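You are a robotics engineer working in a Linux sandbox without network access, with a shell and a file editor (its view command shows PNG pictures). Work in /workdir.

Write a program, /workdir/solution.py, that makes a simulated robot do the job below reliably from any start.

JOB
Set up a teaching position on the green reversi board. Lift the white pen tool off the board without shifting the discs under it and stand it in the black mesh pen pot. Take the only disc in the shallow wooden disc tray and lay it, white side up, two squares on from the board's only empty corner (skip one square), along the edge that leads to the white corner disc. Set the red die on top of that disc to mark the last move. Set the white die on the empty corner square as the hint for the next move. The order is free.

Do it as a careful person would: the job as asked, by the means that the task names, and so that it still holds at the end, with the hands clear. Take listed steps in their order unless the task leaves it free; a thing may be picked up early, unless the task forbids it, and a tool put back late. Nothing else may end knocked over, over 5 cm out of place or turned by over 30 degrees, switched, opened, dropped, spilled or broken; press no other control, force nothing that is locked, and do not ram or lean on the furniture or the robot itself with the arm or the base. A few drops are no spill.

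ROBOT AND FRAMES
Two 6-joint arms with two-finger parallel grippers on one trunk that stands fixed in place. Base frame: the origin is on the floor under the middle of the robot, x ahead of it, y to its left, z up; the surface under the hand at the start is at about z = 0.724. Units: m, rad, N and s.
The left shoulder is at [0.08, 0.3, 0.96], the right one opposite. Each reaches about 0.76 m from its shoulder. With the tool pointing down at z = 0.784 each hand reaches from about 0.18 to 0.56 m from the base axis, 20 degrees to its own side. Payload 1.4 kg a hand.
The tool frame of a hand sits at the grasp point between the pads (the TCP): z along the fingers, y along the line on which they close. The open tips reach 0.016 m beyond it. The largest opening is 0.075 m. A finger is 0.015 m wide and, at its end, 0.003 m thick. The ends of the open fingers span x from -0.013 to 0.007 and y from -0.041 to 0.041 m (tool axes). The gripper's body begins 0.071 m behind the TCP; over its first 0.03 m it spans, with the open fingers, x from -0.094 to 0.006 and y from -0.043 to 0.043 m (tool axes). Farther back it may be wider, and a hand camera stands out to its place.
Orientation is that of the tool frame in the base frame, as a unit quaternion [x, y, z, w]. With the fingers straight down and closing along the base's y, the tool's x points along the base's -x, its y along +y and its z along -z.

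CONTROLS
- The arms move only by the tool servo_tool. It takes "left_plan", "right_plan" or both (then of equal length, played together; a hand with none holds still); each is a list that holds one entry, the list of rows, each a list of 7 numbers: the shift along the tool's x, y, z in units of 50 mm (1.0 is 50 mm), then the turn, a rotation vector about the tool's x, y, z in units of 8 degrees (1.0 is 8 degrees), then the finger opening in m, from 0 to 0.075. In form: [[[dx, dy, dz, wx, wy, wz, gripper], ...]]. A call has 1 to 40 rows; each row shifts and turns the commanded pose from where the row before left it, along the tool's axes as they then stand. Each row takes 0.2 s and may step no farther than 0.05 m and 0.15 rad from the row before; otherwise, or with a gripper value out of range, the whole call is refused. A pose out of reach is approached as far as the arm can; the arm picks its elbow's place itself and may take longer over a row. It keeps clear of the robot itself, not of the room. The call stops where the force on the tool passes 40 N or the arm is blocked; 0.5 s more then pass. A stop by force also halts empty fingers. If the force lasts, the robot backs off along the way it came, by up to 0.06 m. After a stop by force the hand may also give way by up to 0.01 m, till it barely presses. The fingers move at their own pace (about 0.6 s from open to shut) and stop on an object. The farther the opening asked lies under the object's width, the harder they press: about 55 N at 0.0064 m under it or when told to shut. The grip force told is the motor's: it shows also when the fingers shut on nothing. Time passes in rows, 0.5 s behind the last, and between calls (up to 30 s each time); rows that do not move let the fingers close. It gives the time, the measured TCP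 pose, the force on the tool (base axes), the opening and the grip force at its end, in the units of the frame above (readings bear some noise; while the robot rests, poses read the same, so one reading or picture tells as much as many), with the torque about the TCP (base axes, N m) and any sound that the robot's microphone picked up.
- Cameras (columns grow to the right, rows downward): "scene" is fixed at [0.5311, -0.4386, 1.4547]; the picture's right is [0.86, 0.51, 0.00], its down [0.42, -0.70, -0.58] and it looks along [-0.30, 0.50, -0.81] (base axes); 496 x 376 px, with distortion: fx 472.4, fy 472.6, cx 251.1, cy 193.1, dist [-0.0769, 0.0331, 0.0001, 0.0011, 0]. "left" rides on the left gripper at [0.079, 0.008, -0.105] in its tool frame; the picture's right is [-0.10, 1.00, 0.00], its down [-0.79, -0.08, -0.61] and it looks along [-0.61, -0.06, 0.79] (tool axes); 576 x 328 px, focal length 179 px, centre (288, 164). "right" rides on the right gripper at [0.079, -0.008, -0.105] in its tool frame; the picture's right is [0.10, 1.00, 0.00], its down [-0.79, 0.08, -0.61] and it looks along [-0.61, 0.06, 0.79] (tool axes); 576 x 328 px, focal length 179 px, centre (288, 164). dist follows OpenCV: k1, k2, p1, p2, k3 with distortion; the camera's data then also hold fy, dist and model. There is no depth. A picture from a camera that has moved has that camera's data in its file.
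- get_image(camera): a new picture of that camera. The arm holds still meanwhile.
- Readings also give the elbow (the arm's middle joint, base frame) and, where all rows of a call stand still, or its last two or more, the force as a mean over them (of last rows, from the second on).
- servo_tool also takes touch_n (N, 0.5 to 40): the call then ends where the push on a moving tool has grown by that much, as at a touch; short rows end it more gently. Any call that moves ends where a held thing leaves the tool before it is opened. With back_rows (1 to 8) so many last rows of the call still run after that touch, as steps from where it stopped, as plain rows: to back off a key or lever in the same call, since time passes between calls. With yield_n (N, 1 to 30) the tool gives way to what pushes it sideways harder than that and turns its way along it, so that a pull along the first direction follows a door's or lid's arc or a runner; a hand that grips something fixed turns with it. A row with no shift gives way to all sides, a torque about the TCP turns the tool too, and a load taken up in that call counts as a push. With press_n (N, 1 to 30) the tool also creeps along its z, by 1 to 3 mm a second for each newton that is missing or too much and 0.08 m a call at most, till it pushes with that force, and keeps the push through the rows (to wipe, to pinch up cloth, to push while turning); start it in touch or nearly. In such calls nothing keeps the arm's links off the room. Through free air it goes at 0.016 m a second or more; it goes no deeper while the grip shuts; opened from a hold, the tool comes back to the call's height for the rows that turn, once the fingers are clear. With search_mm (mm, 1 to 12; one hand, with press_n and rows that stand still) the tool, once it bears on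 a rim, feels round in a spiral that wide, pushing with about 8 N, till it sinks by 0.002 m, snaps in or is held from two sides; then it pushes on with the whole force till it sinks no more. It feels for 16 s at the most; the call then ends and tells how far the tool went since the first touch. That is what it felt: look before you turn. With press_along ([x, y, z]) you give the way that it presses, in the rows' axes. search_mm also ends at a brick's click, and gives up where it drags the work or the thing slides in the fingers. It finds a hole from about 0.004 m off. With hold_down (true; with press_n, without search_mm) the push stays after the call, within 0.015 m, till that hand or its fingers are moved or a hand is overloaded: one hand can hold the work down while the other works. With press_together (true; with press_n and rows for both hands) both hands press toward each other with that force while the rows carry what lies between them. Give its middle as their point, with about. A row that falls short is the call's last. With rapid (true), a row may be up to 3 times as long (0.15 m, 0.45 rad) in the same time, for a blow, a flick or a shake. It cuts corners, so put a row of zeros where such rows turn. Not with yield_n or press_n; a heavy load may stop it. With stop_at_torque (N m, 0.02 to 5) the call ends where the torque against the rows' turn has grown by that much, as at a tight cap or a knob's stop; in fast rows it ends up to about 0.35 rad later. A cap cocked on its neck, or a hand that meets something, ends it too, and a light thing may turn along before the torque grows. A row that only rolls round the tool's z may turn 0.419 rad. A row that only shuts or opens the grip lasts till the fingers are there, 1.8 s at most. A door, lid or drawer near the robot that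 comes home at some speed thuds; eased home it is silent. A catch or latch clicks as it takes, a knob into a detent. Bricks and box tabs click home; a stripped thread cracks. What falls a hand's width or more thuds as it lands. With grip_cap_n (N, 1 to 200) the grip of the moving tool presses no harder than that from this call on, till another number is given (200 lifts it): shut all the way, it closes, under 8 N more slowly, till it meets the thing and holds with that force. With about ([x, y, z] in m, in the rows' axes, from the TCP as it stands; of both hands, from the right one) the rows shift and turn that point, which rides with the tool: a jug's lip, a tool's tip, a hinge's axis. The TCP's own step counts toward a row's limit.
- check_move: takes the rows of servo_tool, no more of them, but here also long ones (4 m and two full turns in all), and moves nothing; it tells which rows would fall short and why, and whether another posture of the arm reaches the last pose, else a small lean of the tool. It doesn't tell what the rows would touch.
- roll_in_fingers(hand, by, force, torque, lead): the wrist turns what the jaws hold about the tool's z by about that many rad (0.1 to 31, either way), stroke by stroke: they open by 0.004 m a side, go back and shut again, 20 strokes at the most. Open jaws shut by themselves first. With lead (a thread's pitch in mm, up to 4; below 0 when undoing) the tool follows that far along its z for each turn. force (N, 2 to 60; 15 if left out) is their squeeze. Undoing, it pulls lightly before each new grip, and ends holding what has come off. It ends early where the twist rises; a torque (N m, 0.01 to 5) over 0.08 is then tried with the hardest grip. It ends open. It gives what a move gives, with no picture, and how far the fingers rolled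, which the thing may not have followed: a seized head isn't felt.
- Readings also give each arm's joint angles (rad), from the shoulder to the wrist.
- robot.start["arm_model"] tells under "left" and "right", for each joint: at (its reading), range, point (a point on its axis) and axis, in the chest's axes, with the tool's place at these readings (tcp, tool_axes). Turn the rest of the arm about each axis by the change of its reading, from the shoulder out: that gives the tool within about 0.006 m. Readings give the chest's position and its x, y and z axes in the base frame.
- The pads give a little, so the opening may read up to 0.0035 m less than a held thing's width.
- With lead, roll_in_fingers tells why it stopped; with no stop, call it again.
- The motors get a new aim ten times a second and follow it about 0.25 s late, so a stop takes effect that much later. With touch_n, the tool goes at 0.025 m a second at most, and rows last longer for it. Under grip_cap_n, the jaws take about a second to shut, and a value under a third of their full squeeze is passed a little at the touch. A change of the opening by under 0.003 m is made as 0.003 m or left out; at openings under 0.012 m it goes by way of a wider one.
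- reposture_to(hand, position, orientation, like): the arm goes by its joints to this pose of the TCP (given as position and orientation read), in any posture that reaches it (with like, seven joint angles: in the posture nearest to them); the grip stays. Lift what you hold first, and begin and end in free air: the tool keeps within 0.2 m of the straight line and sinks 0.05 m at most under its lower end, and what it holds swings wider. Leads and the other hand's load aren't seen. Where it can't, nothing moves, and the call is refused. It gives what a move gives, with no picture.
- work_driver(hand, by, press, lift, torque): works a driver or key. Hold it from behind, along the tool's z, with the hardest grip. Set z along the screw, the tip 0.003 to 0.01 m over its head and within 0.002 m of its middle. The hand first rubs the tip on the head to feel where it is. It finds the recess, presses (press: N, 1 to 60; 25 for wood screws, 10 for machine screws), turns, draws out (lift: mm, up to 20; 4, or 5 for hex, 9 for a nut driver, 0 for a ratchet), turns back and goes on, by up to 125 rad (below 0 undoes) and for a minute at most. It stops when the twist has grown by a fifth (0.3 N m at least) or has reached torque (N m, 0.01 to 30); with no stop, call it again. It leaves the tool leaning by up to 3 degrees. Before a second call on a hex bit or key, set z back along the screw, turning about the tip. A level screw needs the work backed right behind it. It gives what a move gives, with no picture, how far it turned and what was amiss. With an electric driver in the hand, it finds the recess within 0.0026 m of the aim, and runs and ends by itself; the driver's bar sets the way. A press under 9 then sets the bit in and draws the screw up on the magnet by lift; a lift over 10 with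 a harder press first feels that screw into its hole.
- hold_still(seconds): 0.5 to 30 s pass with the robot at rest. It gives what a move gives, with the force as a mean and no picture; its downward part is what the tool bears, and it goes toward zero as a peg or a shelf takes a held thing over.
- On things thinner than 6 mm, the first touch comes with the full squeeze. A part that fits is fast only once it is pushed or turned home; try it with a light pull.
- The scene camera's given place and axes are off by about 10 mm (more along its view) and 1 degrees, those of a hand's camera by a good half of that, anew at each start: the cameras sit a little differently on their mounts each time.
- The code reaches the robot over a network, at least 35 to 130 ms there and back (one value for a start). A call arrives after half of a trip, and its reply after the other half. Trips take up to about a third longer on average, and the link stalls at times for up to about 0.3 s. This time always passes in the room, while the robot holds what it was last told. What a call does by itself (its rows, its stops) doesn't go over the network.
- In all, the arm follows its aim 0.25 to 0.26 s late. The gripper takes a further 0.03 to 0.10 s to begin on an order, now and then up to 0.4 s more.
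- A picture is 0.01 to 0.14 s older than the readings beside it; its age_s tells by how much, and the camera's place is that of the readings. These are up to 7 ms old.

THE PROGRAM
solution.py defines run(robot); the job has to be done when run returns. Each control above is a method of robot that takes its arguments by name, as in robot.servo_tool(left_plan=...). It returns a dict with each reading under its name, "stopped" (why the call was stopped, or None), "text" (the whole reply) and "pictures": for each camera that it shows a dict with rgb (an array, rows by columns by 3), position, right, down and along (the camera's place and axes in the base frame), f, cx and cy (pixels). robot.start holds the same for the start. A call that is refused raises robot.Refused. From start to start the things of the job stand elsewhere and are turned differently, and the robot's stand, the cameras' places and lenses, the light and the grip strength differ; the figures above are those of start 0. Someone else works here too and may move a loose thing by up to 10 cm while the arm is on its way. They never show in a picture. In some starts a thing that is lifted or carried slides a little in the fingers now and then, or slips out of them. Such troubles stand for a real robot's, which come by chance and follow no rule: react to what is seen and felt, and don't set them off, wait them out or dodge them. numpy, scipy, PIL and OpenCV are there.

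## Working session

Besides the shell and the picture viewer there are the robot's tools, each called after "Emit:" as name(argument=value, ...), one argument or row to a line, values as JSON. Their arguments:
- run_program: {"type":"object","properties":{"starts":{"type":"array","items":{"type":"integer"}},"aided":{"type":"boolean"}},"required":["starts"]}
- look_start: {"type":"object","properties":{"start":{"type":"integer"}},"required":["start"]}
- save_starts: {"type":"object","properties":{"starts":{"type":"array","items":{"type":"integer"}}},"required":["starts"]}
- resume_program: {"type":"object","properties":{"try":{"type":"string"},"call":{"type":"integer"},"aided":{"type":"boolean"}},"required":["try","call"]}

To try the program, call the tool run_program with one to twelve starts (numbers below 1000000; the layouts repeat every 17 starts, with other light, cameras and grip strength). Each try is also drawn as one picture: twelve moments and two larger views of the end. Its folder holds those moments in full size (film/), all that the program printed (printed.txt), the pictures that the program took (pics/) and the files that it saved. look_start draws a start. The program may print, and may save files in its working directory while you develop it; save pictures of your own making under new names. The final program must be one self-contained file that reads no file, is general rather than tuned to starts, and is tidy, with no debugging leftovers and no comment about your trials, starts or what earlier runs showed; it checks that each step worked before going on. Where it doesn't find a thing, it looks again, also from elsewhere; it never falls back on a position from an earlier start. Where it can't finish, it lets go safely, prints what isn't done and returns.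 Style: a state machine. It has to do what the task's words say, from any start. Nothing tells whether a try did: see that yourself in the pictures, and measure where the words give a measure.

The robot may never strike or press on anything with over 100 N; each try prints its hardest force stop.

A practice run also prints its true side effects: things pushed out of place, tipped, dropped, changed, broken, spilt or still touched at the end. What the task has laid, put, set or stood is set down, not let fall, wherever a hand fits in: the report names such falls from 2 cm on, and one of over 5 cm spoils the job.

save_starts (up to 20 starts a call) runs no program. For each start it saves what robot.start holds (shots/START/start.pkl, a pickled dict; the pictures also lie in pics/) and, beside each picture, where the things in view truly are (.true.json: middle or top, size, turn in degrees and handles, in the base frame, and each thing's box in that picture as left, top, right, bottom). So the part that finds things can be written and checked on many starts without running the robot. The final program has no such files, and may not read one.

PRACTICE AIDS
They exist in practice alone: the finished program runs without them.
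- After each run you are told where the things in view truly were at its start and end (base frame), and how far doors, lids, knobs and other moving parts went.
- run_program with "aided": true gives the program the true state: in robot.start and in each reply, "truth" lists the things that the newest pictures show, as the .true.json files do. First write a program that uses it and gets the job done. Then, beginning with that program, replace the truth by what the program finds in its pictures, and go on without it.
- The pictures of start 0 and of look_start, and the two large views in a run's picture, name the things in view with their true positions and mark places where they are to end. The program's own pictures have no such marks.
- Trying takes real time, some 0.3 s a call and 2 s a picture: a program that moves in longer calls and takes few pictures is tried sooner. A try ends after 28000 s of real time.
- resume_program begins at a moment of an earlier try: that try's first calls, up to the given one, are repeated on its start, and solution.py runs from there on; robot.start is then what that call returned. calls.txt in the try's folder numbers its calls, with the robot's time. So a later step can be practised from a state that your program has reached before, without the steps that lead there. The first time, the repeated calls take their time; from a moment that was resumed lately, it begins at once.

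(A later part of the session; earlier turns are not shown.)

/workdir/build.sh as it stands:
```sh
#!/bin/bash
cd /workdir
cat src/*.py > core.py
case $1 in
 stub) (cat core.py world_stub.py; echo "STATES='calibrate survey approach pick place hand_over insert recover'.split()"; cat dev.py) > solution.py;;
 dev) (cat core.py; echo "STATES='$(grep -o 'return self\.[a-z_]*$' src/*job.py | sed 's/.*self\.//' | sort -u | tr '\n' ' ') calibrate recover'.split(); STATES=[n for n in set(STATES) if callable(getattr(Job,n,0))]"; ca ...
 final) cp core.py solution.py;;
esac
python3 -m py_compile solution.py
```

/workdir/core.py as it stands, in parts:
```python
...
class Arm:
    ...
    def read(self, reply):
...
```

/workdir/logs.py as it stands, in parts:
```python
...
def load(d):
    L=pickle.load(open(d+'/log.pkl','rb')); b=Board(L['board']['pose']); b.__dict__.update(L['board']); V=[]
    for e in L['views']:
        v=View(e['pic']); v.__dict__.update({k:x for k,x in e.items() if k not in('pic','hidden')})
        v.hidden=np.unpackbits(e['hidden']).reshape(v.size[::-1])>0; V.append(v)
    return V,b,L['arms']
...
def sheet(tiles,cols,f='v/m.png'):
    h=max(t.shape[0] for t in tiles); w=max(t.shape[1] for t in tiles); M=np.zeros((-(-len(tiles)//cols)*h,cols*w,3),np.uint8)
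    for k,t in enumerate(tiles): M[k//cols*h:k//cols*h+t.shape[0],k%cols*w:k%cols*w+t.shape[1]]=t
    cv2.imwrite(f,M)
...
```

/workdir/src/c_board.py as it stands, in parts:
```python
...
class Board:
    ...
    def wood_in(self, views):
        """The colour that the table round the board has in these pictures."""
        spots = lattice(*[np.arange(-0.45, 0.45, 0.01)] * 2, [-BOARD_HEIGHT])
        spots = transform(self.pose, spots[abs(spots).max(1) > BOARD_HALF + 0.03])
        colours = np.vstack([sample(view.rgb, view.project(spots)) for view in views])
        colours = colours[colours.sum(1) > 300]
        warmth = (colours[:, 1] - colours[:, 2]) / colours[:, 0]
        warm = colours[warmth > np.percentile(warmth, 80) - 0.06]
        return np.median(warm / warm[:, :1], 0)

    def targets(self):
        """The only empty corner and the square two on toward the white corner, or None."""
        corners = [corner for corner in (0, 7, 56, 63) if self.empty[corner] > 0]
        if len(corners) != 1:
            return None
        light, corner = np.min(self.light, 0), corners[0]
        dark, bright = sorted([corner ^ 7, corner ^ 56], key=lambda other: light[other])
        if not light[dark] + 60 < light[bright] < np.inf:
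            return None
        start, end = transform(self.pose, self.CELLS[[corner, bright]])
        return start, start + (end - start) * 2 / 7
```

```bash
cd /workdir && cat src/d_arm.py world_stub.py dev.py logs.py fake.py
```

```text
# ---------------------------------------------------------------- arms

# A finger's sections: z, x of its back and front edge, thickness.
FINGER = [(0.016, -0.0027, 0.0065, 0.0021), (0.004, -0.011, 0.007, 0.0038), (-0.006, -0.019, 0.007, 0.0057),
          (-0.014, -0.026, 0.007, 0.007), (-0.053, -0.05, 0.007, 0.024), (-0.071, -0.06, 0.007, 0.024)]
HAND_BODY = lattice(np.linspace(-0.094, 0.006, 6), np.linspace(-0.048, 0.048, 5), [-0.068, -0.101])
WRIST = np.vstack([circle(0.045, z, 10) for z in (-0.13, -0.16, -0.2)]) - [0.044, 0, 0]
HAND_CAMERA = lattice([0.03, 0.06, 0.1], [-0.025, 0, 0.025], [-0.13, -0.09])
PINCH = np.array([0.0, 0.0, 0.012])
WIDE_OPEN = 0.075


def finger(side, opening):
    """The corners of a finger's sections in the tool frame."""
    return np.array([[(x, side * (opening / 2 + y), z) for x in (back, front) for y in (0, thickness)]
                     for z, back, front, thickness in FINGER])


def hand_points(opening):
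    corners = np.concatenate([finger(side, opening) for side in (-1, 1)], 1)
    edges = np.linspace(corners[:-1], corners[1:], 3, endpoint=False).reshape(-1, 3)
    return np.vstack([edges, HAND_BODY, WRIST, HAND_CAMERA])


class Arm:
    """Kinematics of one arm and a Kalman filter for how it departs from its readings."""

    JOINTS = [0, 1, 3, 4, 5, 6]
    MOUNT, OFFSET, FLEX, BASE, REST = slice(0, 6), slice(6, 12), slice(12, 18), slice(18, 24), slice(24, 30)
    LINK_WEIGHTS = np.array([14.4, 9.6, 4.6, 3.9, 6.9])
    PLAY = np.array([0.003, 0.0006, 0.0003, 0.0004, 0.0013, 0.0006])
    FRICTION = np.array([0.003, 0.012, 0.004, 0.003, 0.004, 0.004])
    REST_SPREAD = np.array([0.0006] * 3 + [0.002] * 3)

    def __init__(self, name, start):
        self.name = name
        model, chest = start["arm_model"][name], np.array(start["chest position"])
        self.home = np.array(model["at"])[self.JOINTS]
        self.limits = np.array(model["range"])[self.JOINTS]
        self.points = np.array(model["point"])[self.JOINTS] + chest
        self.axes = np.array(model["axis"])[self.JOINTS]
        self.axes /= np.linalg.norm(self.axes, axis=1)[:, None]
        self.tool = frame(Rotation.from_matrix(np.array(model["tool_axes"]).T).as_matrix(), model["tcp"] + chest)
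        self.error = np.zeros(30)
        self.error[self.FLEX] = [0, 0.001, 0.0004, 0.008, 0.016, 0]
        self.error[self.BASE] = [0, 0, 0, 0, -0.02, 0]
        self.cover = np.diag(np.r_[0.005, 0.005, 0.011, [0.009] * 3, 0.005, 0.01, 0.01, 0.06, 0.05, 0.05,
                                   0, 0.0005, 0.0007, 0.004, 0.008, 0,
                                   [0.022] * 3, 0.005, 0.006, 0.02, self.REST_SPREAD] ** 2)
        self.joints, self.slack, self.sense = self.home.copy(), np.zeros(6), np.zeros(6)
        self.read(start)
        self.mount = inverse(self.reading) @ camera_pose(start["pictures"][name])
        self.command = self.reading.copy()
        self.grip, self.sag, self.pressing = min(self.opening, WIDE_OPEN), np.zeros(6), False

    def read(self, reply):
        joints = np.array(reply[self.name + "_joint angles"])[self.JOINTS]
        moved = joints - self.joints
        self.slack = np.clip(self.slack - np.where(abs(moved) > 0.0015, moved, 0), -self.PLAY, self.PLAY)
        keep = np.ones(30)
        keep[self.REST] = np.exp(-np.linalg.norm(moved) / 0.4)
        self.error *= keep
        self.cover *= np.outer(keep, keep)
        self.cover[self.REST, self.REST] += np.diag(self.REST_SPREAD ** 2 * (1 - keep[self.REST] ** 2))
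        self.joints = joints
        self.reading = frame(Rotation.from_quat(reply[self.name + "_orientation"]).as_matrix(),
                             reply[self.name + "_position"])
        self.opening = reply[self.name + "_opening"]
        self.force = np.array(reply[self.name + "_wrist_force"])

    def chain(self, joints):
        """The tool's pose and the joints' points and axes."""
        turn, shift, points, axes = np.eye(3), np.zeros(3), [], []
        for point, axis, angle in zip(self.points, self.axes, joints - self.home):
            points.append(turn @ point + shift)
            axes.append(turn @ axis)
            turn = turn @ rotation(axis * angle)
            shift = points[-1] - turn @ point
        return frame(turn, shift) @ self.tool, np.array(points), np.array(axes)

    def solve(self, pose, seed=None, margin=0.06):
        """Joint angles that read as this pose, or None."""
        joints = np.array(self.home if seed is None else seed)
        scale = np.array([1, 1, 1, 0.2, 0.2, 0.2])
        for _ in range(30):
            tool, points, axes = self.chain(joints)
            miss = np.r_[pose[:3, 3] - tool[:3, 3], rotvec(pose @ inverse(tool))] * scale
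            if np.linalg.norm(miss) < 3e-4:
                return joints
            rates = np.c_[np.cross(axes, tool[:3, 3] - points), axes] * scale
            step = np.linalg.solve(rates @ rates.T + 1e-4 * np.eye(6), rates @ miss)
            moved = np.clip(joints + step * min(1, 0.5 / abs(step).max()),
                            self.limits[:, 0] + margin, self.limits[:, 1] - margin)
            if abs(moved - joints).max() < 2e-4:
                break
            joints = moved
        return None

    def departure(self, joints, error):
        """The true tool frame in the tool frame that is read."""
        tool, points, axes = self.chain(joints)
        middles = np.r_[(points[1:5] + points[2:]) / 2, [transform(tool, [-0.04, 0, -0.09])]]
        carried = np.triu(np.ones((6, 5)), -1) * self.LINK_WEIGHTS
        lever = carried @ middles - carried.sum(1)[:, None] * points
        torque = axes[:, 1] * lever[:, 0] - axes[:, 0] * lever[:, 1]
        bent = self.chain(joints + error[self.OFFSET] + error[self.FLEX] * torque + self.slack)[0]
        foot = frame(np.eye(3), self.points[0])
        return inverse(tool) @ foot @ twist(error[self.BASE]) @ inverse(foot) @ bent @ twist(error[self.REST])

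    @property
    def pose(self):
        return self.reading @ self.departure(self.joints, self.error)

    def lens(self, error=None):
        """The hand camera's true pose in the tool frame."""
        return self.mount @ twist((self.error if error is None else error)[self.MOUNT])

    def camera(self, given, error=None):
        error = self.error if error is None else error
        return given @ inverse(self.mount) @ self.departure(self.joints, error) @ self.lens(error)

    def camera_cover(self, given):
        seen = inverse(self.camera(given))
        rates = jacobian(lambda d: untwist(seen @ self.camera(given, self.error + d)), len(self.error))[1]
        return rates @ self.cover @ rates.T

    def learn(self, residual, noise, gate):
        """Filter step on residual(error) = 0; an outlier is left out."""
        error = self.error.copy()
        for _ in range(2):
            miss, rates = jacobian(lambda d: residual(error + d), len(error))
            miss = miss + rates @ (self.error - error)
            weight = np.linalg.inv(rates @ self.cover @ rates.T + noise)
            gain = self.cover @ rates.T @ weight
            error = self.error - gain @ miss
        self.surprise = miss @ weight @ miss
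        if self.surprise > gate:
            return False
        self.error, self.cover = error, self.cover - gain @ rates @ self.cover
        return True

    def learn_camera(self, given, seen, information):
        noise = 1.5 * np.linalg.inv(information) + np.diag([0.0002] * 3 + [0.0007] * 3) ** 2
        return self.learn(lambda error: untwist(inverse(seen) @ self.camera(given, error)), noise, 60)

    def reading_for(self, pose, seed=None, margin=0.06):
        """The reading at which the tool truly has this pose and its joint angles, or None."""
        joints = self.joints if seed is None else seed
        for _ in range(2):
            reading = pose @ inverse(self.departure(joints, self.error))
            joints = self.solve(reading, joints, margin)
            if joints is None:
                return None
        return reading, joints

    def bearing(self, point):
        return np.arctan2(point[1] - self.points[0, 1], point[0] - self.points[0, 0])

    def ease(self, pose):
        """How far the joints stay from their limits and the elbow from stretched; -1 if out of reach."""
        solved = self.reading_for(pose)
        if solved is None:
            return -1.0
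        room = np.minimum(solved[1] - self.limits[:, 0], self.limits[:, 1] - solved[1])
        return min(room.min(), 2.9 - solved[1][2], 0.4 * (solved[1][2] - 0.5))

    def path(self, goals, step):
        """Readings and joint angles from here straight through these true poses, or None."""
        joints = self.solve(self.reading, self.joints, 0)
        path = [(self.reading, self.joints if joints is None else joints)]
        for goal in goals:
            first, last = path[-1], self.reading_for(goal, path[-1][1], 0.02)
            if last is None:
                return None
            count = max(np.linalg.norm(last[0][:3, 3] - first[0][:3, 3]) / step,
                        np.linalg.norm(last[1] - first[1]) / 0.11)
            for share in np.linspace(0, 1, int(count) + 2)[1:-1]:
                joints = first[1] + share * (last[1] - first[1])
                swung = self.chain(joints)[0]
                straight = frame(swung[:3, :3], (first[0] + share * (last[0] - first[0]))[:3, 3])
                solved = self.solve(straight, joints, 0.02)
                path.append((swung, joints) if solved is None else (straight, solved))
            path.append(last)
        return path

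    def drag(self, joints):
        """By how much friction makes the tool trail its command."""
        tool, points, axes = self.chain(joints)
        return self.FRICTION * self.sense @ np.c_[np.cross(axes, tool[:3, 3] - points), axes]

    def commands(self, path):
        """The commands that lead the soft arm along a path."""
        lag = np.r_[self.command[:3, 3] - self.reading[:3, 3], rotvec(self.command @ inverse(self.reading))]
        most = np.repeat([0.03, 0.1], 3)
        if not self.pressing:
            self.sag = np.clip(lag - self.drag(path[0][1]), -most, most)
        for (_, before), (reading, joints) in zip(path, path[1:]):
            self.sense = np.clip(self.sense + (joints - before) / 0.004, -1, 1)
            lead = self.sag + self.drag(joints)
            yield frame(rotation(lead[3:]) @ reading[:3, :3], reading[:3, 3] + lead[:3])

    def rows(self, commands):
        rows = []
        for command in commands:
            step = inverse(self.command) @ command
            count = int(max(np.linalg.norm(step[:3, 3]) / 0.048, np.linalg.norm(rotvec(step)) / 0.14)) + 1
            turn = rotvec(step) / count
            rows += [[*(step[:3, 3] @ rotation(turn * k) / count / 0.05), *(turn / np.radians(8)), self.grip]
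                     for k in range(count)]
            self.command = command
        return rows

    def solids(self):
        """The arm as convex sets of points."""
        pose, points = self.pose, self.chain(self.joints)[1]
        fingers = [finger(side, self.opening) for side in (-1, 1)]
        hand = [part.reshape(-1, 3) for sections in fingers for part in (sections[:4], sections[3:])]
        hand += [np.vstack([sections[-1] for sections in fingers] + [HAND_BODY]), WRIST, HAND_CAMERA]
        bulk = lattice(*[[-0.05, 0.05]] * 3)
        return ([transform(pose, part) for part in hand]
                + [np.vstack([points[k] + bulk, points[k + 1] + bulk]) for k in range(5)])

    def find_fingertip(self, view, side):
        """How well a fingertip stands out in a picture, and where."""
        part = finger(side, self.opening)[:3]
        tip = view.project(part[0].mean(0), self.lens())
        window, field = (tip + lattice(range(-k, k + 1), range(-k, k + 1)) for k in (9, 25))
        wedge = blur(coverage(view.project(part.reshape(-1, 3), self.lens()), window, 1).reshape(19, 19), 0.7)
        match = cv2.matchTemplate(-sample(view.rgb[..., 1], field).reshape(51, 51), wedge, cv2.TM_CCOEFF_NORMED)
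        fine = lattice(*[np.arange(0, 32, 0.125)] * 2)
        match = cv2.remap(match, np.float32(fine[:, ::-1].reshape(256, 256, 2)), None, cv2.INTER_CUBIC)
        return match.max(), tip + fine[match.argmax()] - 16

    def learn_fingertips(self, views):
        """Ties the camera to the open fingertips, once each was seen before a plain background."""
        scores, seen = zip(*[best(self.find_fingertip(view, side) for view in views) for side in (-1, 1)])
        tips = [finger(side, self.opening)[0].mean(0) for side in (-1, 1)]
        return min(scores) > 1.02 - 0.009 * len(views) and self.learn(
            lambda error: (views[0].project(tips, self.lens(error)) - seen).ravel(), 0.3 ** 2 * np.eye(4), 40)


class World:
    def __init__(self, board):
        self.board, self.where, self.pencil = board, {}, None
        self.corner, self.square = board.targets()
        self.others=[]
    def target(self, name):
        return {"disc": self.square, "white die": self.corner,
                "red die": self.where["disc"][:3, 3] + DISC_HEIGHT * UP}[name]
    def in_place(self, name):
        if name not in self.where: return False
        if name == "pen":
            return apart(self.where[name], self.where["pot"]) < 0.04
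        return np.linalg.norm(self.where[name][:3, 3] - self.target(name)) < 0.008
    def recognise(self, views):
        for n,p in DEV.poses().items():
            if n in THINGS or n in ('pot','tray'): self.where[n]=p
            if n=='gel': self.others=[transform(p,circle(0.022,0.1)),transform(p,lattice([0.06,0.15],[-0.14,-0.03],[0.12]))]
        self.pencil=pencil_line(self.where['pot'],0.0)
    def look_closer(self,name,view):
        p=DEV.poses()[name]; o=self.where[name]
        d=inverse(o)@p
        if name!='pen':
            step=2*np.pi/len(THINGS[name].turns); p=p@upright([0,0,0],-np.round(yaw_of(d)/step)*step)
        if name=='pen': p=p@upright([0,-0.004,0])
        self.where[name]=p; return p
    def room(self, without):
        board = self.board
        if not self.where: return None
        solids = [transform(board.pose, lattice(*[[-BOARD_HALF, BOARD_HALF]] * 2, [0]))]
        solids += [transform(board.pose, wall) for wall in walls([BOARD_HALF] * 2, BOARD_HALF - 4 * SQUARE - 0.001, BOARD_RIM)]
        solids += [transform(board.pose, cell + circle(DISC_RADIUS, DISC_HEIGHT)) for cell in board.CELLS[board.empty <= 0]]
        solids += [transform(self.where['pot'],POT)]+[transform(self.where['tray'],w) for w in walls(TRAY_HALF,0.005,TRAY_HEIGHT)]
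        solids += [p+lattice(*[[-0.005,0.005]]*3) for p in self.pencil]+self.others
        solids += [transform(self.where[n],t.points) for n,t in THINGS.items() if n!=without and n in self.where and not (n=='pen' and self.in_place(n))]
        return Room(board.table, solids)


# ================= development wrapper =================
import pickle, time, sys, traceback
np.set_printoptions(precision=1, suppress=True, linewidth=220)
class Dev:
    def __init__(s): s.truth={}; s.views=[]; s.job=None; s.state=''; s.calls=0; s.dice=None; s.Bt=None; s.t=0; s.events=[]
    def note(s, reply):
        T=reply.get('truth')
        if not T: return
        s.raw=T; s.fresh=set()
        for t in T:
            if t['name']=='board square a eight': s.Bt=frame(np.eye(3),np.array(t['top'])+[3.5*SQUARE,-3.5*SQUARE,0])
        if s.Bt is None: return
        dice=[t for t in T if t['name']=='dice']
        def put(n,t): s.truth[n]=t; s.fresh.add(n)
        if s.dice is None and len(dice)==2: s.dice=True; put('red die',dice[0]); put('white die',dice[1])
        elif len(dice)==2: put('red die',dice[0]); put('white die',dice[1])
        elif len(dice)==1 and s.dice:
            d=[np.linalg.norm(np.subtract(s.truth[n]['centre'],dice[0]['centre'])) for n in ('red die','white die')]
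            n=('red die','white die')[int(np.argmin(d))]
            if min(d)>0.003 and s.job.name in ('red die','white die'): n=s.job.name
            put(n,dice[0])
        for t in T:
            n={'pen tool':'pen','pen pot':'pot','disc tray':'tray','hand gel cap':'gel','pencil':'pencil'}.get(t['name'])
            if n and 'centre' in t: put(n,t)
            if t['name']=='reversi disc':
                c=np.array(t['centre'])-s.Bt[:3,3]
                d=np.linalg.norm(Board.CELLS+[0,0,0.003]-c,axis=1); k=int(d.argmin())
                if k in [6, 7, 15, 22, 23, 31, 39, 48, 51, 52, 55, 59, 60, 62] or d[k]>0.012 or abs(c[2]-0.003)>0.002: put('disc',t)
    def W(s):
        return s.job.rig.board.pose@inverse(s.Bt)
    def poses(s):
        out={}
        if s.Bt is None or not s.job.rig.board: return out
        for n,t in s.truth.items():
            z=t['foot_top_z'][0] if n!='gel' else 0.724
            out[n]=s.W()@upright([*t['centre'][:2],z],np.radians(t['yaw']) if n!='gel' else 0)
        return out
    def centres(s):
        return {n:transform(s.W(),t['centre']) for n,t in s.truth.items()} if s.Bt is not None and s.job.rig.board else {}
DEV=Dev()
class Proxy:
    def __init__(s,r): s.r=r; s.start=r.start; s.Refused=r.Refused
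    def servo_tool(s,**k):
        r=s.r.servo_tool(**k); DEV.calls+=1; DEV.t=r['time']; DEV.reply=r
        extra=[l for l in r['text'].split('\n') if not l.startswith(('left_','right_','chest','time','left joints','right joints'))]
        if extra: print('   [%d] text'%DEV.calls,extra)
        return r
    def get_image(s,**k):
        r=s.r.get_image(**k); DEV.calls+=1; DEV.note(r); DEV.pic=r['pictures'][k['camera']]; return r
_look=Rig.look
def look(self,camera):
    v=_look(self,camera); j=DEV.job
    DEV.views.append(dict(call=DEV.calls,camera=camera,pic=DEV.pic,pose=v.pose,fitted=v.fitted,hidden=np.packbits(v.hidden),state=DEV.state,name=j.name,
        arm=j.arm and j.arm.name,in_hand=j.in_hand,tools={h:(a.pose,a.opening) for h,a in self.arms.items()},truth=DEV.poses(),centres=DEV.centres(),raw=dict(DEV.truth),fresh=set(getattr(DEV,'fresh',()))))
    msg='   [%d] look %s fit %s'%(DEV.calls,camera,v.fitted)
    if v.fitted and camera!='scene': msg+=' s%.0f'%self.arms[camera].surprise
    c=DEV.centres()
    if j.name in c and j.arm and DEV.state not in('survey',):
        msg+=' true in tool %s tilt %s'%(transform(inverse(j.arm.pose),c[j.name])*1e3,DEV.truth[j.name]['tilt'])
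        if j.in_hand is not None: msg+=' held %s'%(transform(j.in_hand,[0,0,THINGS[j.name].points[:,2].max()/2])*1e3)
    print(msg); return v
Rig.look=look
_follow=Rig.follow
def follow(self,arm,path):
    _follow(self,arm,path)
    print('   [%d] t%.0f %s %d rows to'%(DEV.calls,DEV.t,arm.name,len(path)-1),arm.pose[:3,3]*1e3,'err',(arm.reading[:3,3]-path[-1][0][:3,3])*1e3,'F',arm.force,'open %.1f'%(arm.opening*1e3))
Rig.follow=follow
def wrap(n):
    f=getattr(Job,n)
    def g(self):
        DEV.state=n; print('==',n,self.name,'cpu %.0f'%time.process_time()); return f(self)
    setattr(Job,n,g)
for n in STATES: wrap(n)
def run(robot):
    real=sys.stdout; sys.stdout=open('trace.txt','w')
    DEV.job=job=Job(Proxy(robot)); DEV.note(robot.start)
    try: job.run()
    except Exception: traceback.print_exc(file=sys.stdout)
    b=job.rig.board; sys.stdout.close(); sys.stdout=real
    print(''.join([l for l in open('trace.txt') if not l.startswith(('   [','=='))])[-900:])
    pickle.dump(dict(views=DEV.views,board=b and b.__dict__,arms={h:a.__dict__ for h,a in job.rig.arms.items()}),open('log.pkl','wb'))
from core import *
import pickle,glob,sys,time
np.set_printoptions(precision=1,suppress=True,linewidth=220)
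def load(d):
    L=pickle.load(open(d+'/log.pkl','rb')); b=Board(L['board']['pose']); b.__dict__.update(L['board']); V=[]
    for e in L['views']:
        v=View(e['pic']); v.__dict__.update({k:x for k,x in e.items() if k not in('pic','hidden')})
        v.hidden=np.unpackbits(e['hidden']).reshape(v.size[::-1])>0; V.append(v)
    return V,b,L['arms']
def zoom(v,centre,half,scale,solids=(),lines=(),gamma=0.8,hidden=False):
    c=np.round(v.project(centre)).astype(int); img=v.rgb[...,::-1]
    img=(255*(img/255)**gamma).astype(np.uint8)
    if hidden: img=img.copy(); img[v.hidden,0]=200
    M=np.float32([[scale,0,(half-c[0])*scale],[0,scale,(half-c[1])*scale]])
    out=cv2.warpAffine(img,M,(int(2*half*scale),)*2,flags=cv2.INTER_CUBIC)
    for s,col in solids:
        p=(v.project(s)-c+half)*scale; h=cv2.convexHull(np.round(p*8).astype(np.int32)); cv2.polylines(out,[h],True,col,1,cv2.LINE_AA,3)
    for s,col in lines:
        p=(v.project(s)-c+half)*scale; cv2.polylines(out,[np.round(p*8).astype(np.int32)],False,col,1,cv2.LINE_AA,3)
    cv2.putText(out,'%d %s'%(v.call,v.camera),(3,14),0,0.5,(0,255,255),1); return out
def sheet(tiles,cols,f='v/m.png'):
    h=max(t.shape[0] for t in tiles); w=max(t.shape[1] for t in tiles); M=np.zeros((-(-len(tiles)//cols)*h,cols*w,3),np.uint8)
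    for k,t in enumerate(tiles): M[k//cols*h:k//cols*h+t.shape[0],k%cols*w:k%cols*w+t.shape[1]]=t
    cv2.imwrite(f,M)
def paint(V,b):
    W={c:b.wood_in([v for v in V if v.camera==c and v.state=='calibrate']) for c in('left','right')}
    W['scene']=b.wood_in([v for v in V if v.camera=='scene' and v.fitted][:1])
    for v in V:
        if v.camera in W: v.sort_colours(W[v.camera])
    return W
RUNS=['runs/009_start%d'%s for s in (1,3,7,10,14)]+sorted(glob.glob('runs/011_start*'))
# kinematic stand-in, to try the planners without the simulator
import pickle,json,sys,time
import solution as S
from solution import *
def setup(s):
    st=pickle.load(open(f'shots/{s}/start.pkl','rb'))
    class R: start=st; Refused=RuntimeError
    job=Job(R); DEV.__init__(); DEV.job=job
    v=View(st['pictures']['scene']); job.rig.board=b=Board.find(v); b.note(v)
    T=json.load(open(f'shots/{s}/pics/000_scene.true.json'))['things']
    for c in ('left','right'): T+= [t for t in json.load(open(f'shots/{s}/pics/000_{c}.true.json'))['things'] if t['name'] not in [u['name'] for u in T]]
    DEV.note({'truth':T}); b.pose=DEV.Bt; b.top=0.748; b.table=0.724
    v4=View(pickle.load(open('shots/4/start.pkl','rb'))['pictures']['scene']); b4=Board.find(v4); b4.note(v4); b.votes=b4.votes
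    a8=transform(b.pose,b.CELLS[7])
    for n,o,z,y in (('pot',(0.107,0.333),0.724,-90),('gel',(0.235,0.213),0.724,0),('tray',(0.017,0.193),0.724,-90),('disc',(0.017,0.193),0.7295,0),('pen',(0.046,-0.168),0.754,-90)):
        DEV.truth.setdefault(n,dict(centre=[a8[0]+o[0],a8[1]+o[1],0],foot_top_z=[z,0],yaw=y))
    b.targets=lambda:tuple(transform(b.pose,b.CELLS[[7,23]]))
    job.world=World(b); job.world.recognise([]); return job
def ypr(T): 
    z=T[:3,2]; y=T[:3,1]; return 'roll %.0f p%s yaw %.0f pitch %.0f'%(np.degrees(np.arcsin(y[2])),T[:3,3]*1e3,np.degrees(np.arctan2(y[1],y[0])-np.pi/2),np.degrees(np.arccos(-z[2])))
if __name__=='__main__':
  for s in map(int,sys.argv[1:]):
    job=setup(s); w=job.world; print('start',s)
    for n in [n for n in THINGS if n in w.where and n!='pen']:
        t0=time.time()
        try:
            arm,g=plan_grasp(job.rig.arms,w,n); H=pinched(g,w.where[n],THINGS[n]); print(' ',n,arm.name,ypr(g),'free %.2f'%w.room(n).freedom(g,THINGS[n].width+SPARE,w.where[n][2,3]),end=' -> ')
            if n=='pen':
                o,k=plan_hand_over(job.right,job.left,w,H); print(ypr(o),'|',ypr(o@H@k),end=' | ')
                p=plan_insertion(job.left,w,inverse(k)); print(ypr(p@k),-p[:3,0]*100,end=''); w.where[n]=p
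            else:
                r=plan_release(arm,w,n,H); print(ypr(r),'ease %.2f %.2f'%(arm.ease(g),arm.ease(r)),end=''); w.where[n]=r@H
        except Trouble as e: print(n,e,end='')
        print(' %.1fs'%(time.time()-t0))
```

```bash
cd /workdir && cat an28.py an29.py an22.py; ls runs; ls runs/011* | head; ls shots/0 shots/0/pics; cat shots/0/pics/*scene.true.json | python3 -c "
import json,sys
d=json.load(sys.stdin)
for t in (d if isinstance(d,list) else d.get('things',d)): print(t)
"
```

```text
from logs import *
T=[]
for d in sys.argv[1:]:
    V,b,A=load('runs/'+d); W=paint(V,b); print(d,{k:(w/w[0]*100).round() for k,w in W.items()})
    S=[v for v in V if v.state=='survey']
    for v in (S[0],S[3]):
        c=v.colours
        T+=[np.uint8(v.rgb[...,::-1]),np.uint8(255*np.dstack([c['white'],np.maximum(c['white'],c['green']*.6),np.maximum(c['white'],c['red'])])),np.uint8(255*np.dstack([c['black'],c['wood']*.7,c['amber']]))]
sheet(T,3)
from logs import *
np.set_printoptions(precision=2)
for d in ['runs/008_start0']+RUNS:
    V,b,A=load(d); W=paint(V,b); out=[]
    for c in ('scene','left','right'):
        r=[]
        for v in V:
            if v.camera==c and v.fitted:
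                p=v.project(transform(b.pose,b.CELLS[[26,35,36,37,44,45,46,28,29,38]]+DISC_HEIGHT*UP)); f=sample(v.rgb,p[v.inside(p)]); f=f[(f.min(1)>150)&(f.max(1)<250)]
                r+=list(f/f[:,:1])
        out.append('%s wood %s white %s'%(c[0],W[c][1:],(np.median(r,0)*WOOD/W[c])[1:] if r else '   ---    '))
    print(d[-8:],' | '.join(out))
from logs import *
for d in sys.argv[1:]:
    V,b,A=load(d); print(d)
    last={}
    for v in V:
        for n,c in v.centres.items():
            r=np.array(v.raw[n]['centre'])
            if n in last and np.linalg.norm(r-last[n])>0.003 and not (n==v.name and v.state in('place','hand_over','insert','survey')) and not(v.state=='survey'): print('   moved',v.call,v.state,v.name,n,(r-last[n])*1e3)
            last[n]=r
    for n in THINGS:
        P=[v for v in V if v.name==n and v.state=='pick']; Q=[v for v in V if v.name==n and v.state in('place','hand_over','insert')]
        if not P: continue
        f=lambda v:transform(inverse(v.tools[v.arm][0]),v.centres[n])*1e3
        v=P[-1]; T=v.tools[v.arm][0]
        tips=transform(T,np.vstack([finger(s,v.tools[v.arm][1])[:2] for s in(-1,1)]).reshape(-1,3))[:,2].min()-v.truth[n][2,3]
        print('  ',n,v.arm,'tipgap %.1f'%(tips*1e3),f(v),'|',' '.join(str(f(q)) for q in Q if q.camera!='scene')[:150])
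002_start0
003_start0
003_start13
003_start14
003_start7
004_start2
005_start5
006_start1
007_start0
008_start0
009_start1
009_start10
009_start13
009_start14
009_start3
009_start7
010_start14
011_start100
011_start101
011_start102
011_start103
011_start104
011_start105
011_start106
011_start107
011_start108
011_start109
011_start110
011_start115
runs/011_start100:
calls.txt
film
film.png
log.pkl
pics
printed.txt
solution.py
trace.txt

shots/0:
pics
start.pkl

shots/0/pics:
000_left.json
000_left.png
000_left.true.json
000_right.json
000_right.png
000_right.true.json
000_scene.json
000_scene.png
000_scene.true.json
{'name': 'pen tool', 'centre': [0.369, -0.161, 0.76], 'size': [0.135, 0.02, 0.011], 'yaw': -90.0, 'tilt': 0, 'foot_top_z': [0.754, 0.766], 'box': [233, 249, 281, 318]}
{'name': 'pen pot', 'top': [0.43, 0.34, 0.728], 'size': [0.055, 0.055], 'yaw': -90.0}
{'name': 'reversi disc', 'centre': [0.34, 0.2, 0.733], 'size': [0.034, 0.034, 0.006], 'yaw': -90.0, 'tilt': 0, 'foot_top_z': [0.729, 0.736], 'box': [328, 136, 345, 150]}
{'name': 'board square a six', 'top': [0.407, 0.007, 0.748], 'size': [0.042, 0.042], 'yaw': -90.0}
{'name': 'dice', 'centre': [0.487, 0.119, 0.732], 'size': [0.016, 0.016, 0.016], 'yaw': -64.0, 'tilt': 0, 'foot_top_z': [0.724, 0.74], 'box': [384, 196, 395, 207]}
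{'name': 'dice', 'centre': [0.426, 0.247, 0.732], 'size': [0.016, 0.016, 0.016], 'yaw': -36.0, 'tilt': 0, 'foot_top_z': [0.724, 0.74], 'box': [379, 139, 391, 150]}
{'name': 'board square a eight', 'top': [0.323, 0.007, 0.748], 'size': [0.042, 0.042], 'yaw': -90.0}
{'name': 'pencil', 'centre': [0.447, 0.34, 0.801], 'size': [0.008, 0.007, 0.171], 'yaw': -90.0, 'tilt': 35, 'foot_top_z': [0.728, 0.873], 'box': [387, 78, 454, 115]}
{'name': 'pen pot', 'centre': [0.43, 0.34, 0.773], 'size': [0.08, 0.08, 0.098], 'yaw': -90.0, 'tilt': 0, 'foot_top_z': [0.724, 0.822], 'box': [383, 73, 435, 135]}
{'name': 'reversi disc', 'centre': [0.322, -0.079, 0.751], 'size': [0.034, 0.034, 0.006], 'yaw': 78.0, 'tilt': 0, 'foot_top_z': [0.748, 0.754], 'box': [250, 227, 270, 245]}
{'name': 'hand gel cap', 'centre': [0.558, 0.22, 0.805], 'size': [0.036, 0.036, 0.029], 'yaw': -70.0, 'tilt': 0, 'foot_top_z': [0.791, 0.82], 'box': [443, 147, 466, 170]}
{'name': 'reversi disc', 'centre': [0.365, -0.033, 0.751], 'size': [0.034, 0.034, 0.006], 'yaw': 179.0, 'tilt': 0, 'foot_top_z': [0.748, 0.754], 'box': [284, 218, 304, 237]}
{'name': 'reversi disc', 'centre': [0.363, -0.076, 0.751], 'size': [0.034, 0.034, 0.006], 'yaw': -70.0, 'tilt': 0, 'foot_top_z': [0.748, 0.754], 'box': [271, 236, 292, 256]}
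{'name': 'reversi disc', 'centre': [0.321, -0.118, 0.751], 'size': [0.034, 0.034, 0.006], 'yaw': -171.0, 'tilt': 0, 'foot_top_z': [0.748, 0.754], 'box': [237, 244, 257, 263]}
{'name': 'disc tray', 'centre': [0.34, 0.2, 0.733], 'size': [0.16, 0.095, 0.018], 'yaw': -90.0, 'tilt': 0, 'foot_top_z': [0.724, 0.742], 'box': [300, 110, 372, 179]}
{'name': 'reversi disc', 'centre': [0.364, -0.12, 0.751], 'size': [0.034, 0.034, 0.006], 'yaw': 41.0, 'tilt': 0, 'foot_top_z': [0.748, 0.754], 'box': [259, 256, 279, 276]}
```

```bash
cd /workdir && ./build.sh stub && cat > an30.py <<'E'
from logs import *
V,b,A=load('runs/011_start101')
for v in V: print(v.call,v.camera,v.state,v.name,v.fitted)
S=[v for v in V if v.state=='survey'][:5]
sheet([np.uint8(v.rgb[...,::-1]) for v in S],2)
E
python3 an30.py; python3 an29.py
```

```text
3 scene calibrate None False
5 right calibrate None True
7 right calibrate None True
9 right calibrate None True
11 right calibrate None True
13 right calibrate None True
16 left calibrate None True
18 left calibrate None True
20 left calibrate None True
22 left calibrate None True
24 left calibrate None False
26 left calibrate None False
28 scene survey None True
30 left survey None False
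32 left survey None True
34 left survey None True
36 left survey None True
40 right approach disc False
42 right pick disc False
46 right pick disc False
50 right place disc True
52 right place disc True
56 right place disc True
60 scene survey None True
62 left survey None True
64 left survey None True
67 left approach red die False
70 left approach red die False
72 left pick red die False
78 left pick red die False
82 left place red die True
84 left place red die True
90 left place red die True
95 scene survey None True
97 left survey None True
99 left survey None True
103 right approach white die True
105 right pick white die True
109 right pick white die True
113 right place white die True
115 right place white die True
119 right place white die False
123 scene survey None True
125 left survey None True
127 left survey None False
131 right approach pen True
133 right pick pen False
139 right pick pen True
144 right hand_over pen False
147 scene hand_over pen True
148 left hand_over pen False
150 left hand_over pen False
154 left hand_over pen False
155 right hand_over pen False
161 scene insert pen True
162 left insert pen True
164 left insert pen True
169 scene insert pen True
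170 left insert pen False
174 scene survey None True
176 left survey None True
178 left survey None False
8_start0 s wood [0.93 0.77] white [1.01 1.01] | l wood [1.01 0.91] white [0.99 0.95] | r wood [0.88 0.73] white [0.99 0.95]
9_start1 s wood [0.89 0.71] white [0.99 0.97] | l wood [0.93 0.79] white [0.94 0.86] | r wood [0.95 0.81] white [0.96 0.9 ]
9_start3 s wood [0.9  0.73] white    ---     | l wood [0.9  0.78] white [0.98 0.89] | r wood [0.94 0.81] white [0.98 0.92]
9_start7 s wood [0.86 0.66] white [0.99 1.  ] | l wood [0.9  0.72] white [0.97 0.93] | r wood [0.92 0.76] white [0.99 0.96]
_start10 s wood [0.95 0.84] white [0.95 0.87] | l wood [0.92 0.8 ] white [0.95 0.86] | r wood [0.92 0.78] white [0.97 0.89]
_start14 s wood [0.86 0.64] white    ---     | l wood [0.89 0.75] white [0.97 0.9 ] | r wood [0.9  0.75] white [0.98 0.91]
start100 s wood [0.84 0.64] white    ---     | l wood [0.91 0.75] white [0.99 0.95] | r wood [0.9  0.73] white [0.99 0.96]
start101 s wood [0.91 0.71] white [1.02 1.06] | l wood [0.88 0.73] white [0.98 0.95] | r wood [0.89 0.71] white [0.99 0.96]
start102 s wood [0.88 0.72] white [1.01 1.01] | l wood [0.89 0.76] white [0.99 0.94] | r wood [0.9  0.76] white [0.99 0.95]
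start103 s wood [0.94 0.87] white    ---     | l wood [0.98 0.9 ] white [0.93 0.81] | r wood [0.97 0.87] white [0.96 0.88]
start104 s wood [0.91 0.75] white [0.98 0.96] | l wood [0.97 0.87] white [0.94 0.85] | r wood [0.95 0.81] white [0.94 0.88]
start105 s wood [0.91 0.76] white [0.99 0.95] | l wood [0.94 0.81] white [0.98 0.91] | r wood [0.92 0.79] white [0.97 0.9 ]
start106 s wood [0.9  0.76] white    ---     | l wood [0.9  0.76] white [0.98 0.92] | r wood [0.87 0.73] white [0.98 0.92]
start107 s wood [0.92 0.78] white [0.97 0.88] | l wood [0.96 0.84] white [0.93 0.85] | r wood [0.93 0.79] white [0.95 0.86]
start108 s wood [0.92 0.78] white [0.98 0.94] | l wood [0.93 0.81] white [0.97 0.89] | r wood [0.94 0.8 ] white [0.96 0.9 ]
start109 s wood [0.9  0.74] white [0.98 0.94] | l wood [0.95 0.83] white [0.97 0.9 ] | r wood [0.92 0.79] white [0.97 0.9 ]
start110 s wood [0.9  0.72] white    ---     | l wood [0.91 0.74] white [0.99 0.98] | r wood [0.9  0.72] white [1.   0.98]
start115 s wood [0.95 0.89] white [0.95 0.82] | l wood [0.94 0.85] white [0.95 0.85] | r wood [0.97 0.89] white [0.96 0.86]
```

View /workdir/v/m.png

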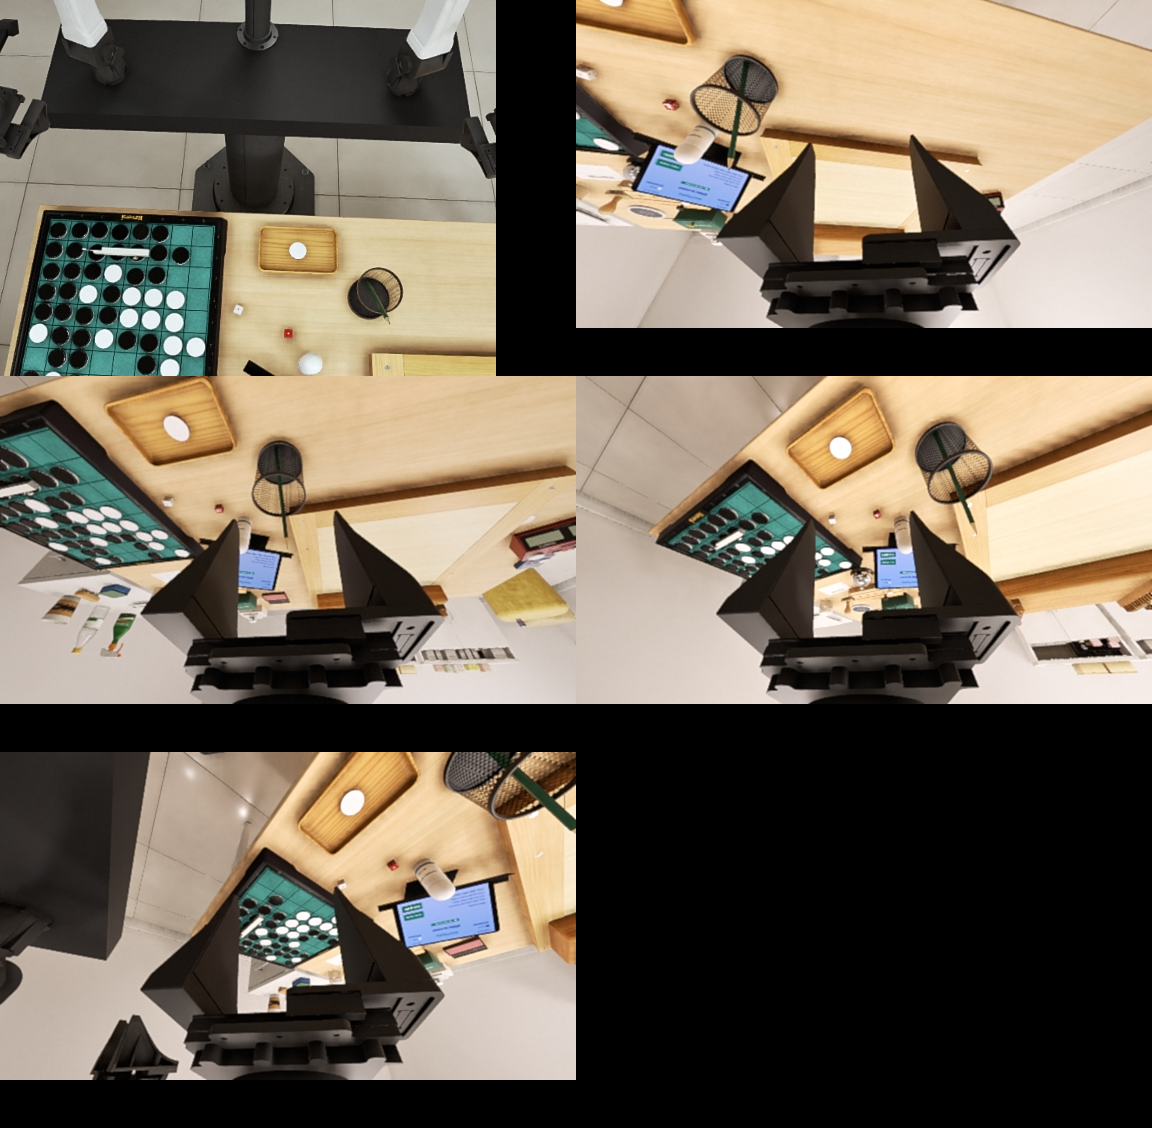

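```bash
cd /workdir && python3 - <<'E'
import re
s=open('src/c_board.py').read()
old=s[s.index("        colours = colours[colours.sum(1) > 300]"):s.index("    def targets(self):")]
new='''        colours = colours[colours[:, 0] > 0.85 * np.percentile(colours[:, 0], 95)]
        return np.median(colours / colours[:, :1], 0)

'''
s=s.replace(old,new); open('src/c_board.py','w').write(s)
E
./build.sh stub; python3 an29.py
```

```text
8_start0 s wood [0.94 0.79] white [1.   0.99] | l wood [1.03 0.95] white [0.98 0.91] | r wood [0.9  0.76] white [0.98 0.91]
9_start1 s wood [0.89 0.7 ] white [0.99 0.98] | l wood [0.93 0.78] white [0.94 0.87] | r wood [0.95 0.82] white [0.96 0.89]
9_start3 s wood [0.92 0.77] white    ---     | l wood [0.93 0.83] white [0.95 0.83] | r wood [0.96 0.84] white [0.96 0.9 ]
9_start7 s wood [0.86 0.67] white [0.99 0.99] | l wood [0.9  0.72] white [0.97 0.92] | r wood [0.93 0.79] white [0.97 0.93]
_start10 s wood [0.92 0.79] white [0.98 0.93] | l wood [0.91 0.78] white [0.96 0.88] | r wood [0.93 0.79] white [0.96 0.88]
_start14 s wood [0.87 0.67] white    ---     | l wood [0.89 0.73] white [0.97 0.92] | r wood [0.91 0.75] white [0.97 0.91]
start100 s wood [0.84 0.65] white    ---     | l wood [0.91 0.77] white [0.98 0.93] | r wood [0.91 0.76] white [0.98 0.92]
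start101 s wood [0.92 0.72] white [1.01 1.04] | l wood [0.89 0.74] white [0.98 0.93] | r wood [0.91 0.75] white [0.96 0.9 ]
start102 s wood [0.89 0.73] white [1.01 1.  ] | l wood [0.91 0.78] white [0.98 0.91] | r wood [0.92 0.79] white [0.98 0.91]
start103 s wood [0.9  0.76] white    ---     | l wood [0.95 0.85] white [0.95 0.86] | r wood [0.98 0.88] white [0.95 0.86]
start104 s wood [0.91 0.74] white [0.98 0.96] | l wood [0.96 0.84] white [0.96 0.88] | r wood [0.98 0.84] white [0.91 0.84]
start105 s wood [0.91 0.76] white [0.99 0.95] | l wood [0.95 0.84] white [0.96 0.88] | r wood [0.93 0.82] white [0.96 0.88]
start106 s wood [0.91 0.77] white    ---     | l wood [0.91 0.78] white [0.97 0.89] | r wood [0.89 0.77] white [0.96 0.87]
start107 s wood [0.89 0.7 ] white [1.01 0.98] | l wood [0.97 0.83] white [0.93 0.86] | r wood [0.95 0.82] white [0.92 0.82]
start108 s wood [0.92 0.78] white [0.98 0.94] | l wood [0.94 0.81] white [0.96 0.89] | r wood [0.98 0.84] white [0.93 0.86]
start109 s wood [0.9  0.73] white [0.99 0.95] | l wood [0.95 0.83] white [0.96 0.89] | r wood [0.94 0.81] white [0.95 0.88]
start110 s wood [0.92 0.74] white    ---     | l wood [0.93 0.79] white [0.97 0.92] | r wood [0.91 0.75] white [0.98 0.94]
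start115 s wood [0.96 0.9 ] white [0.94 0.81] | l wood [0.95 0.86] white [0.94 0.84] | r wood [0.99 0.92] white [0.94 0.84]
```

```bash
cd /workdir && cat > an31.py <<'E'
from logs import *
T=[]
for d in ('runs/011_start115','runs/011_start103','runs/011_start104'):
    V,b,A=load(d)
    S=[v for v in V if v.state=='survey']; P=[v for v in V if v.state=='approach' and v.name=='white die']
    T+=[np.uint8(v.rgb[...,::-1]) for v in (S[0],S[3],P[0])]
sheet(T,3)
E
python3 an31.py
```

```text
(no output)
```

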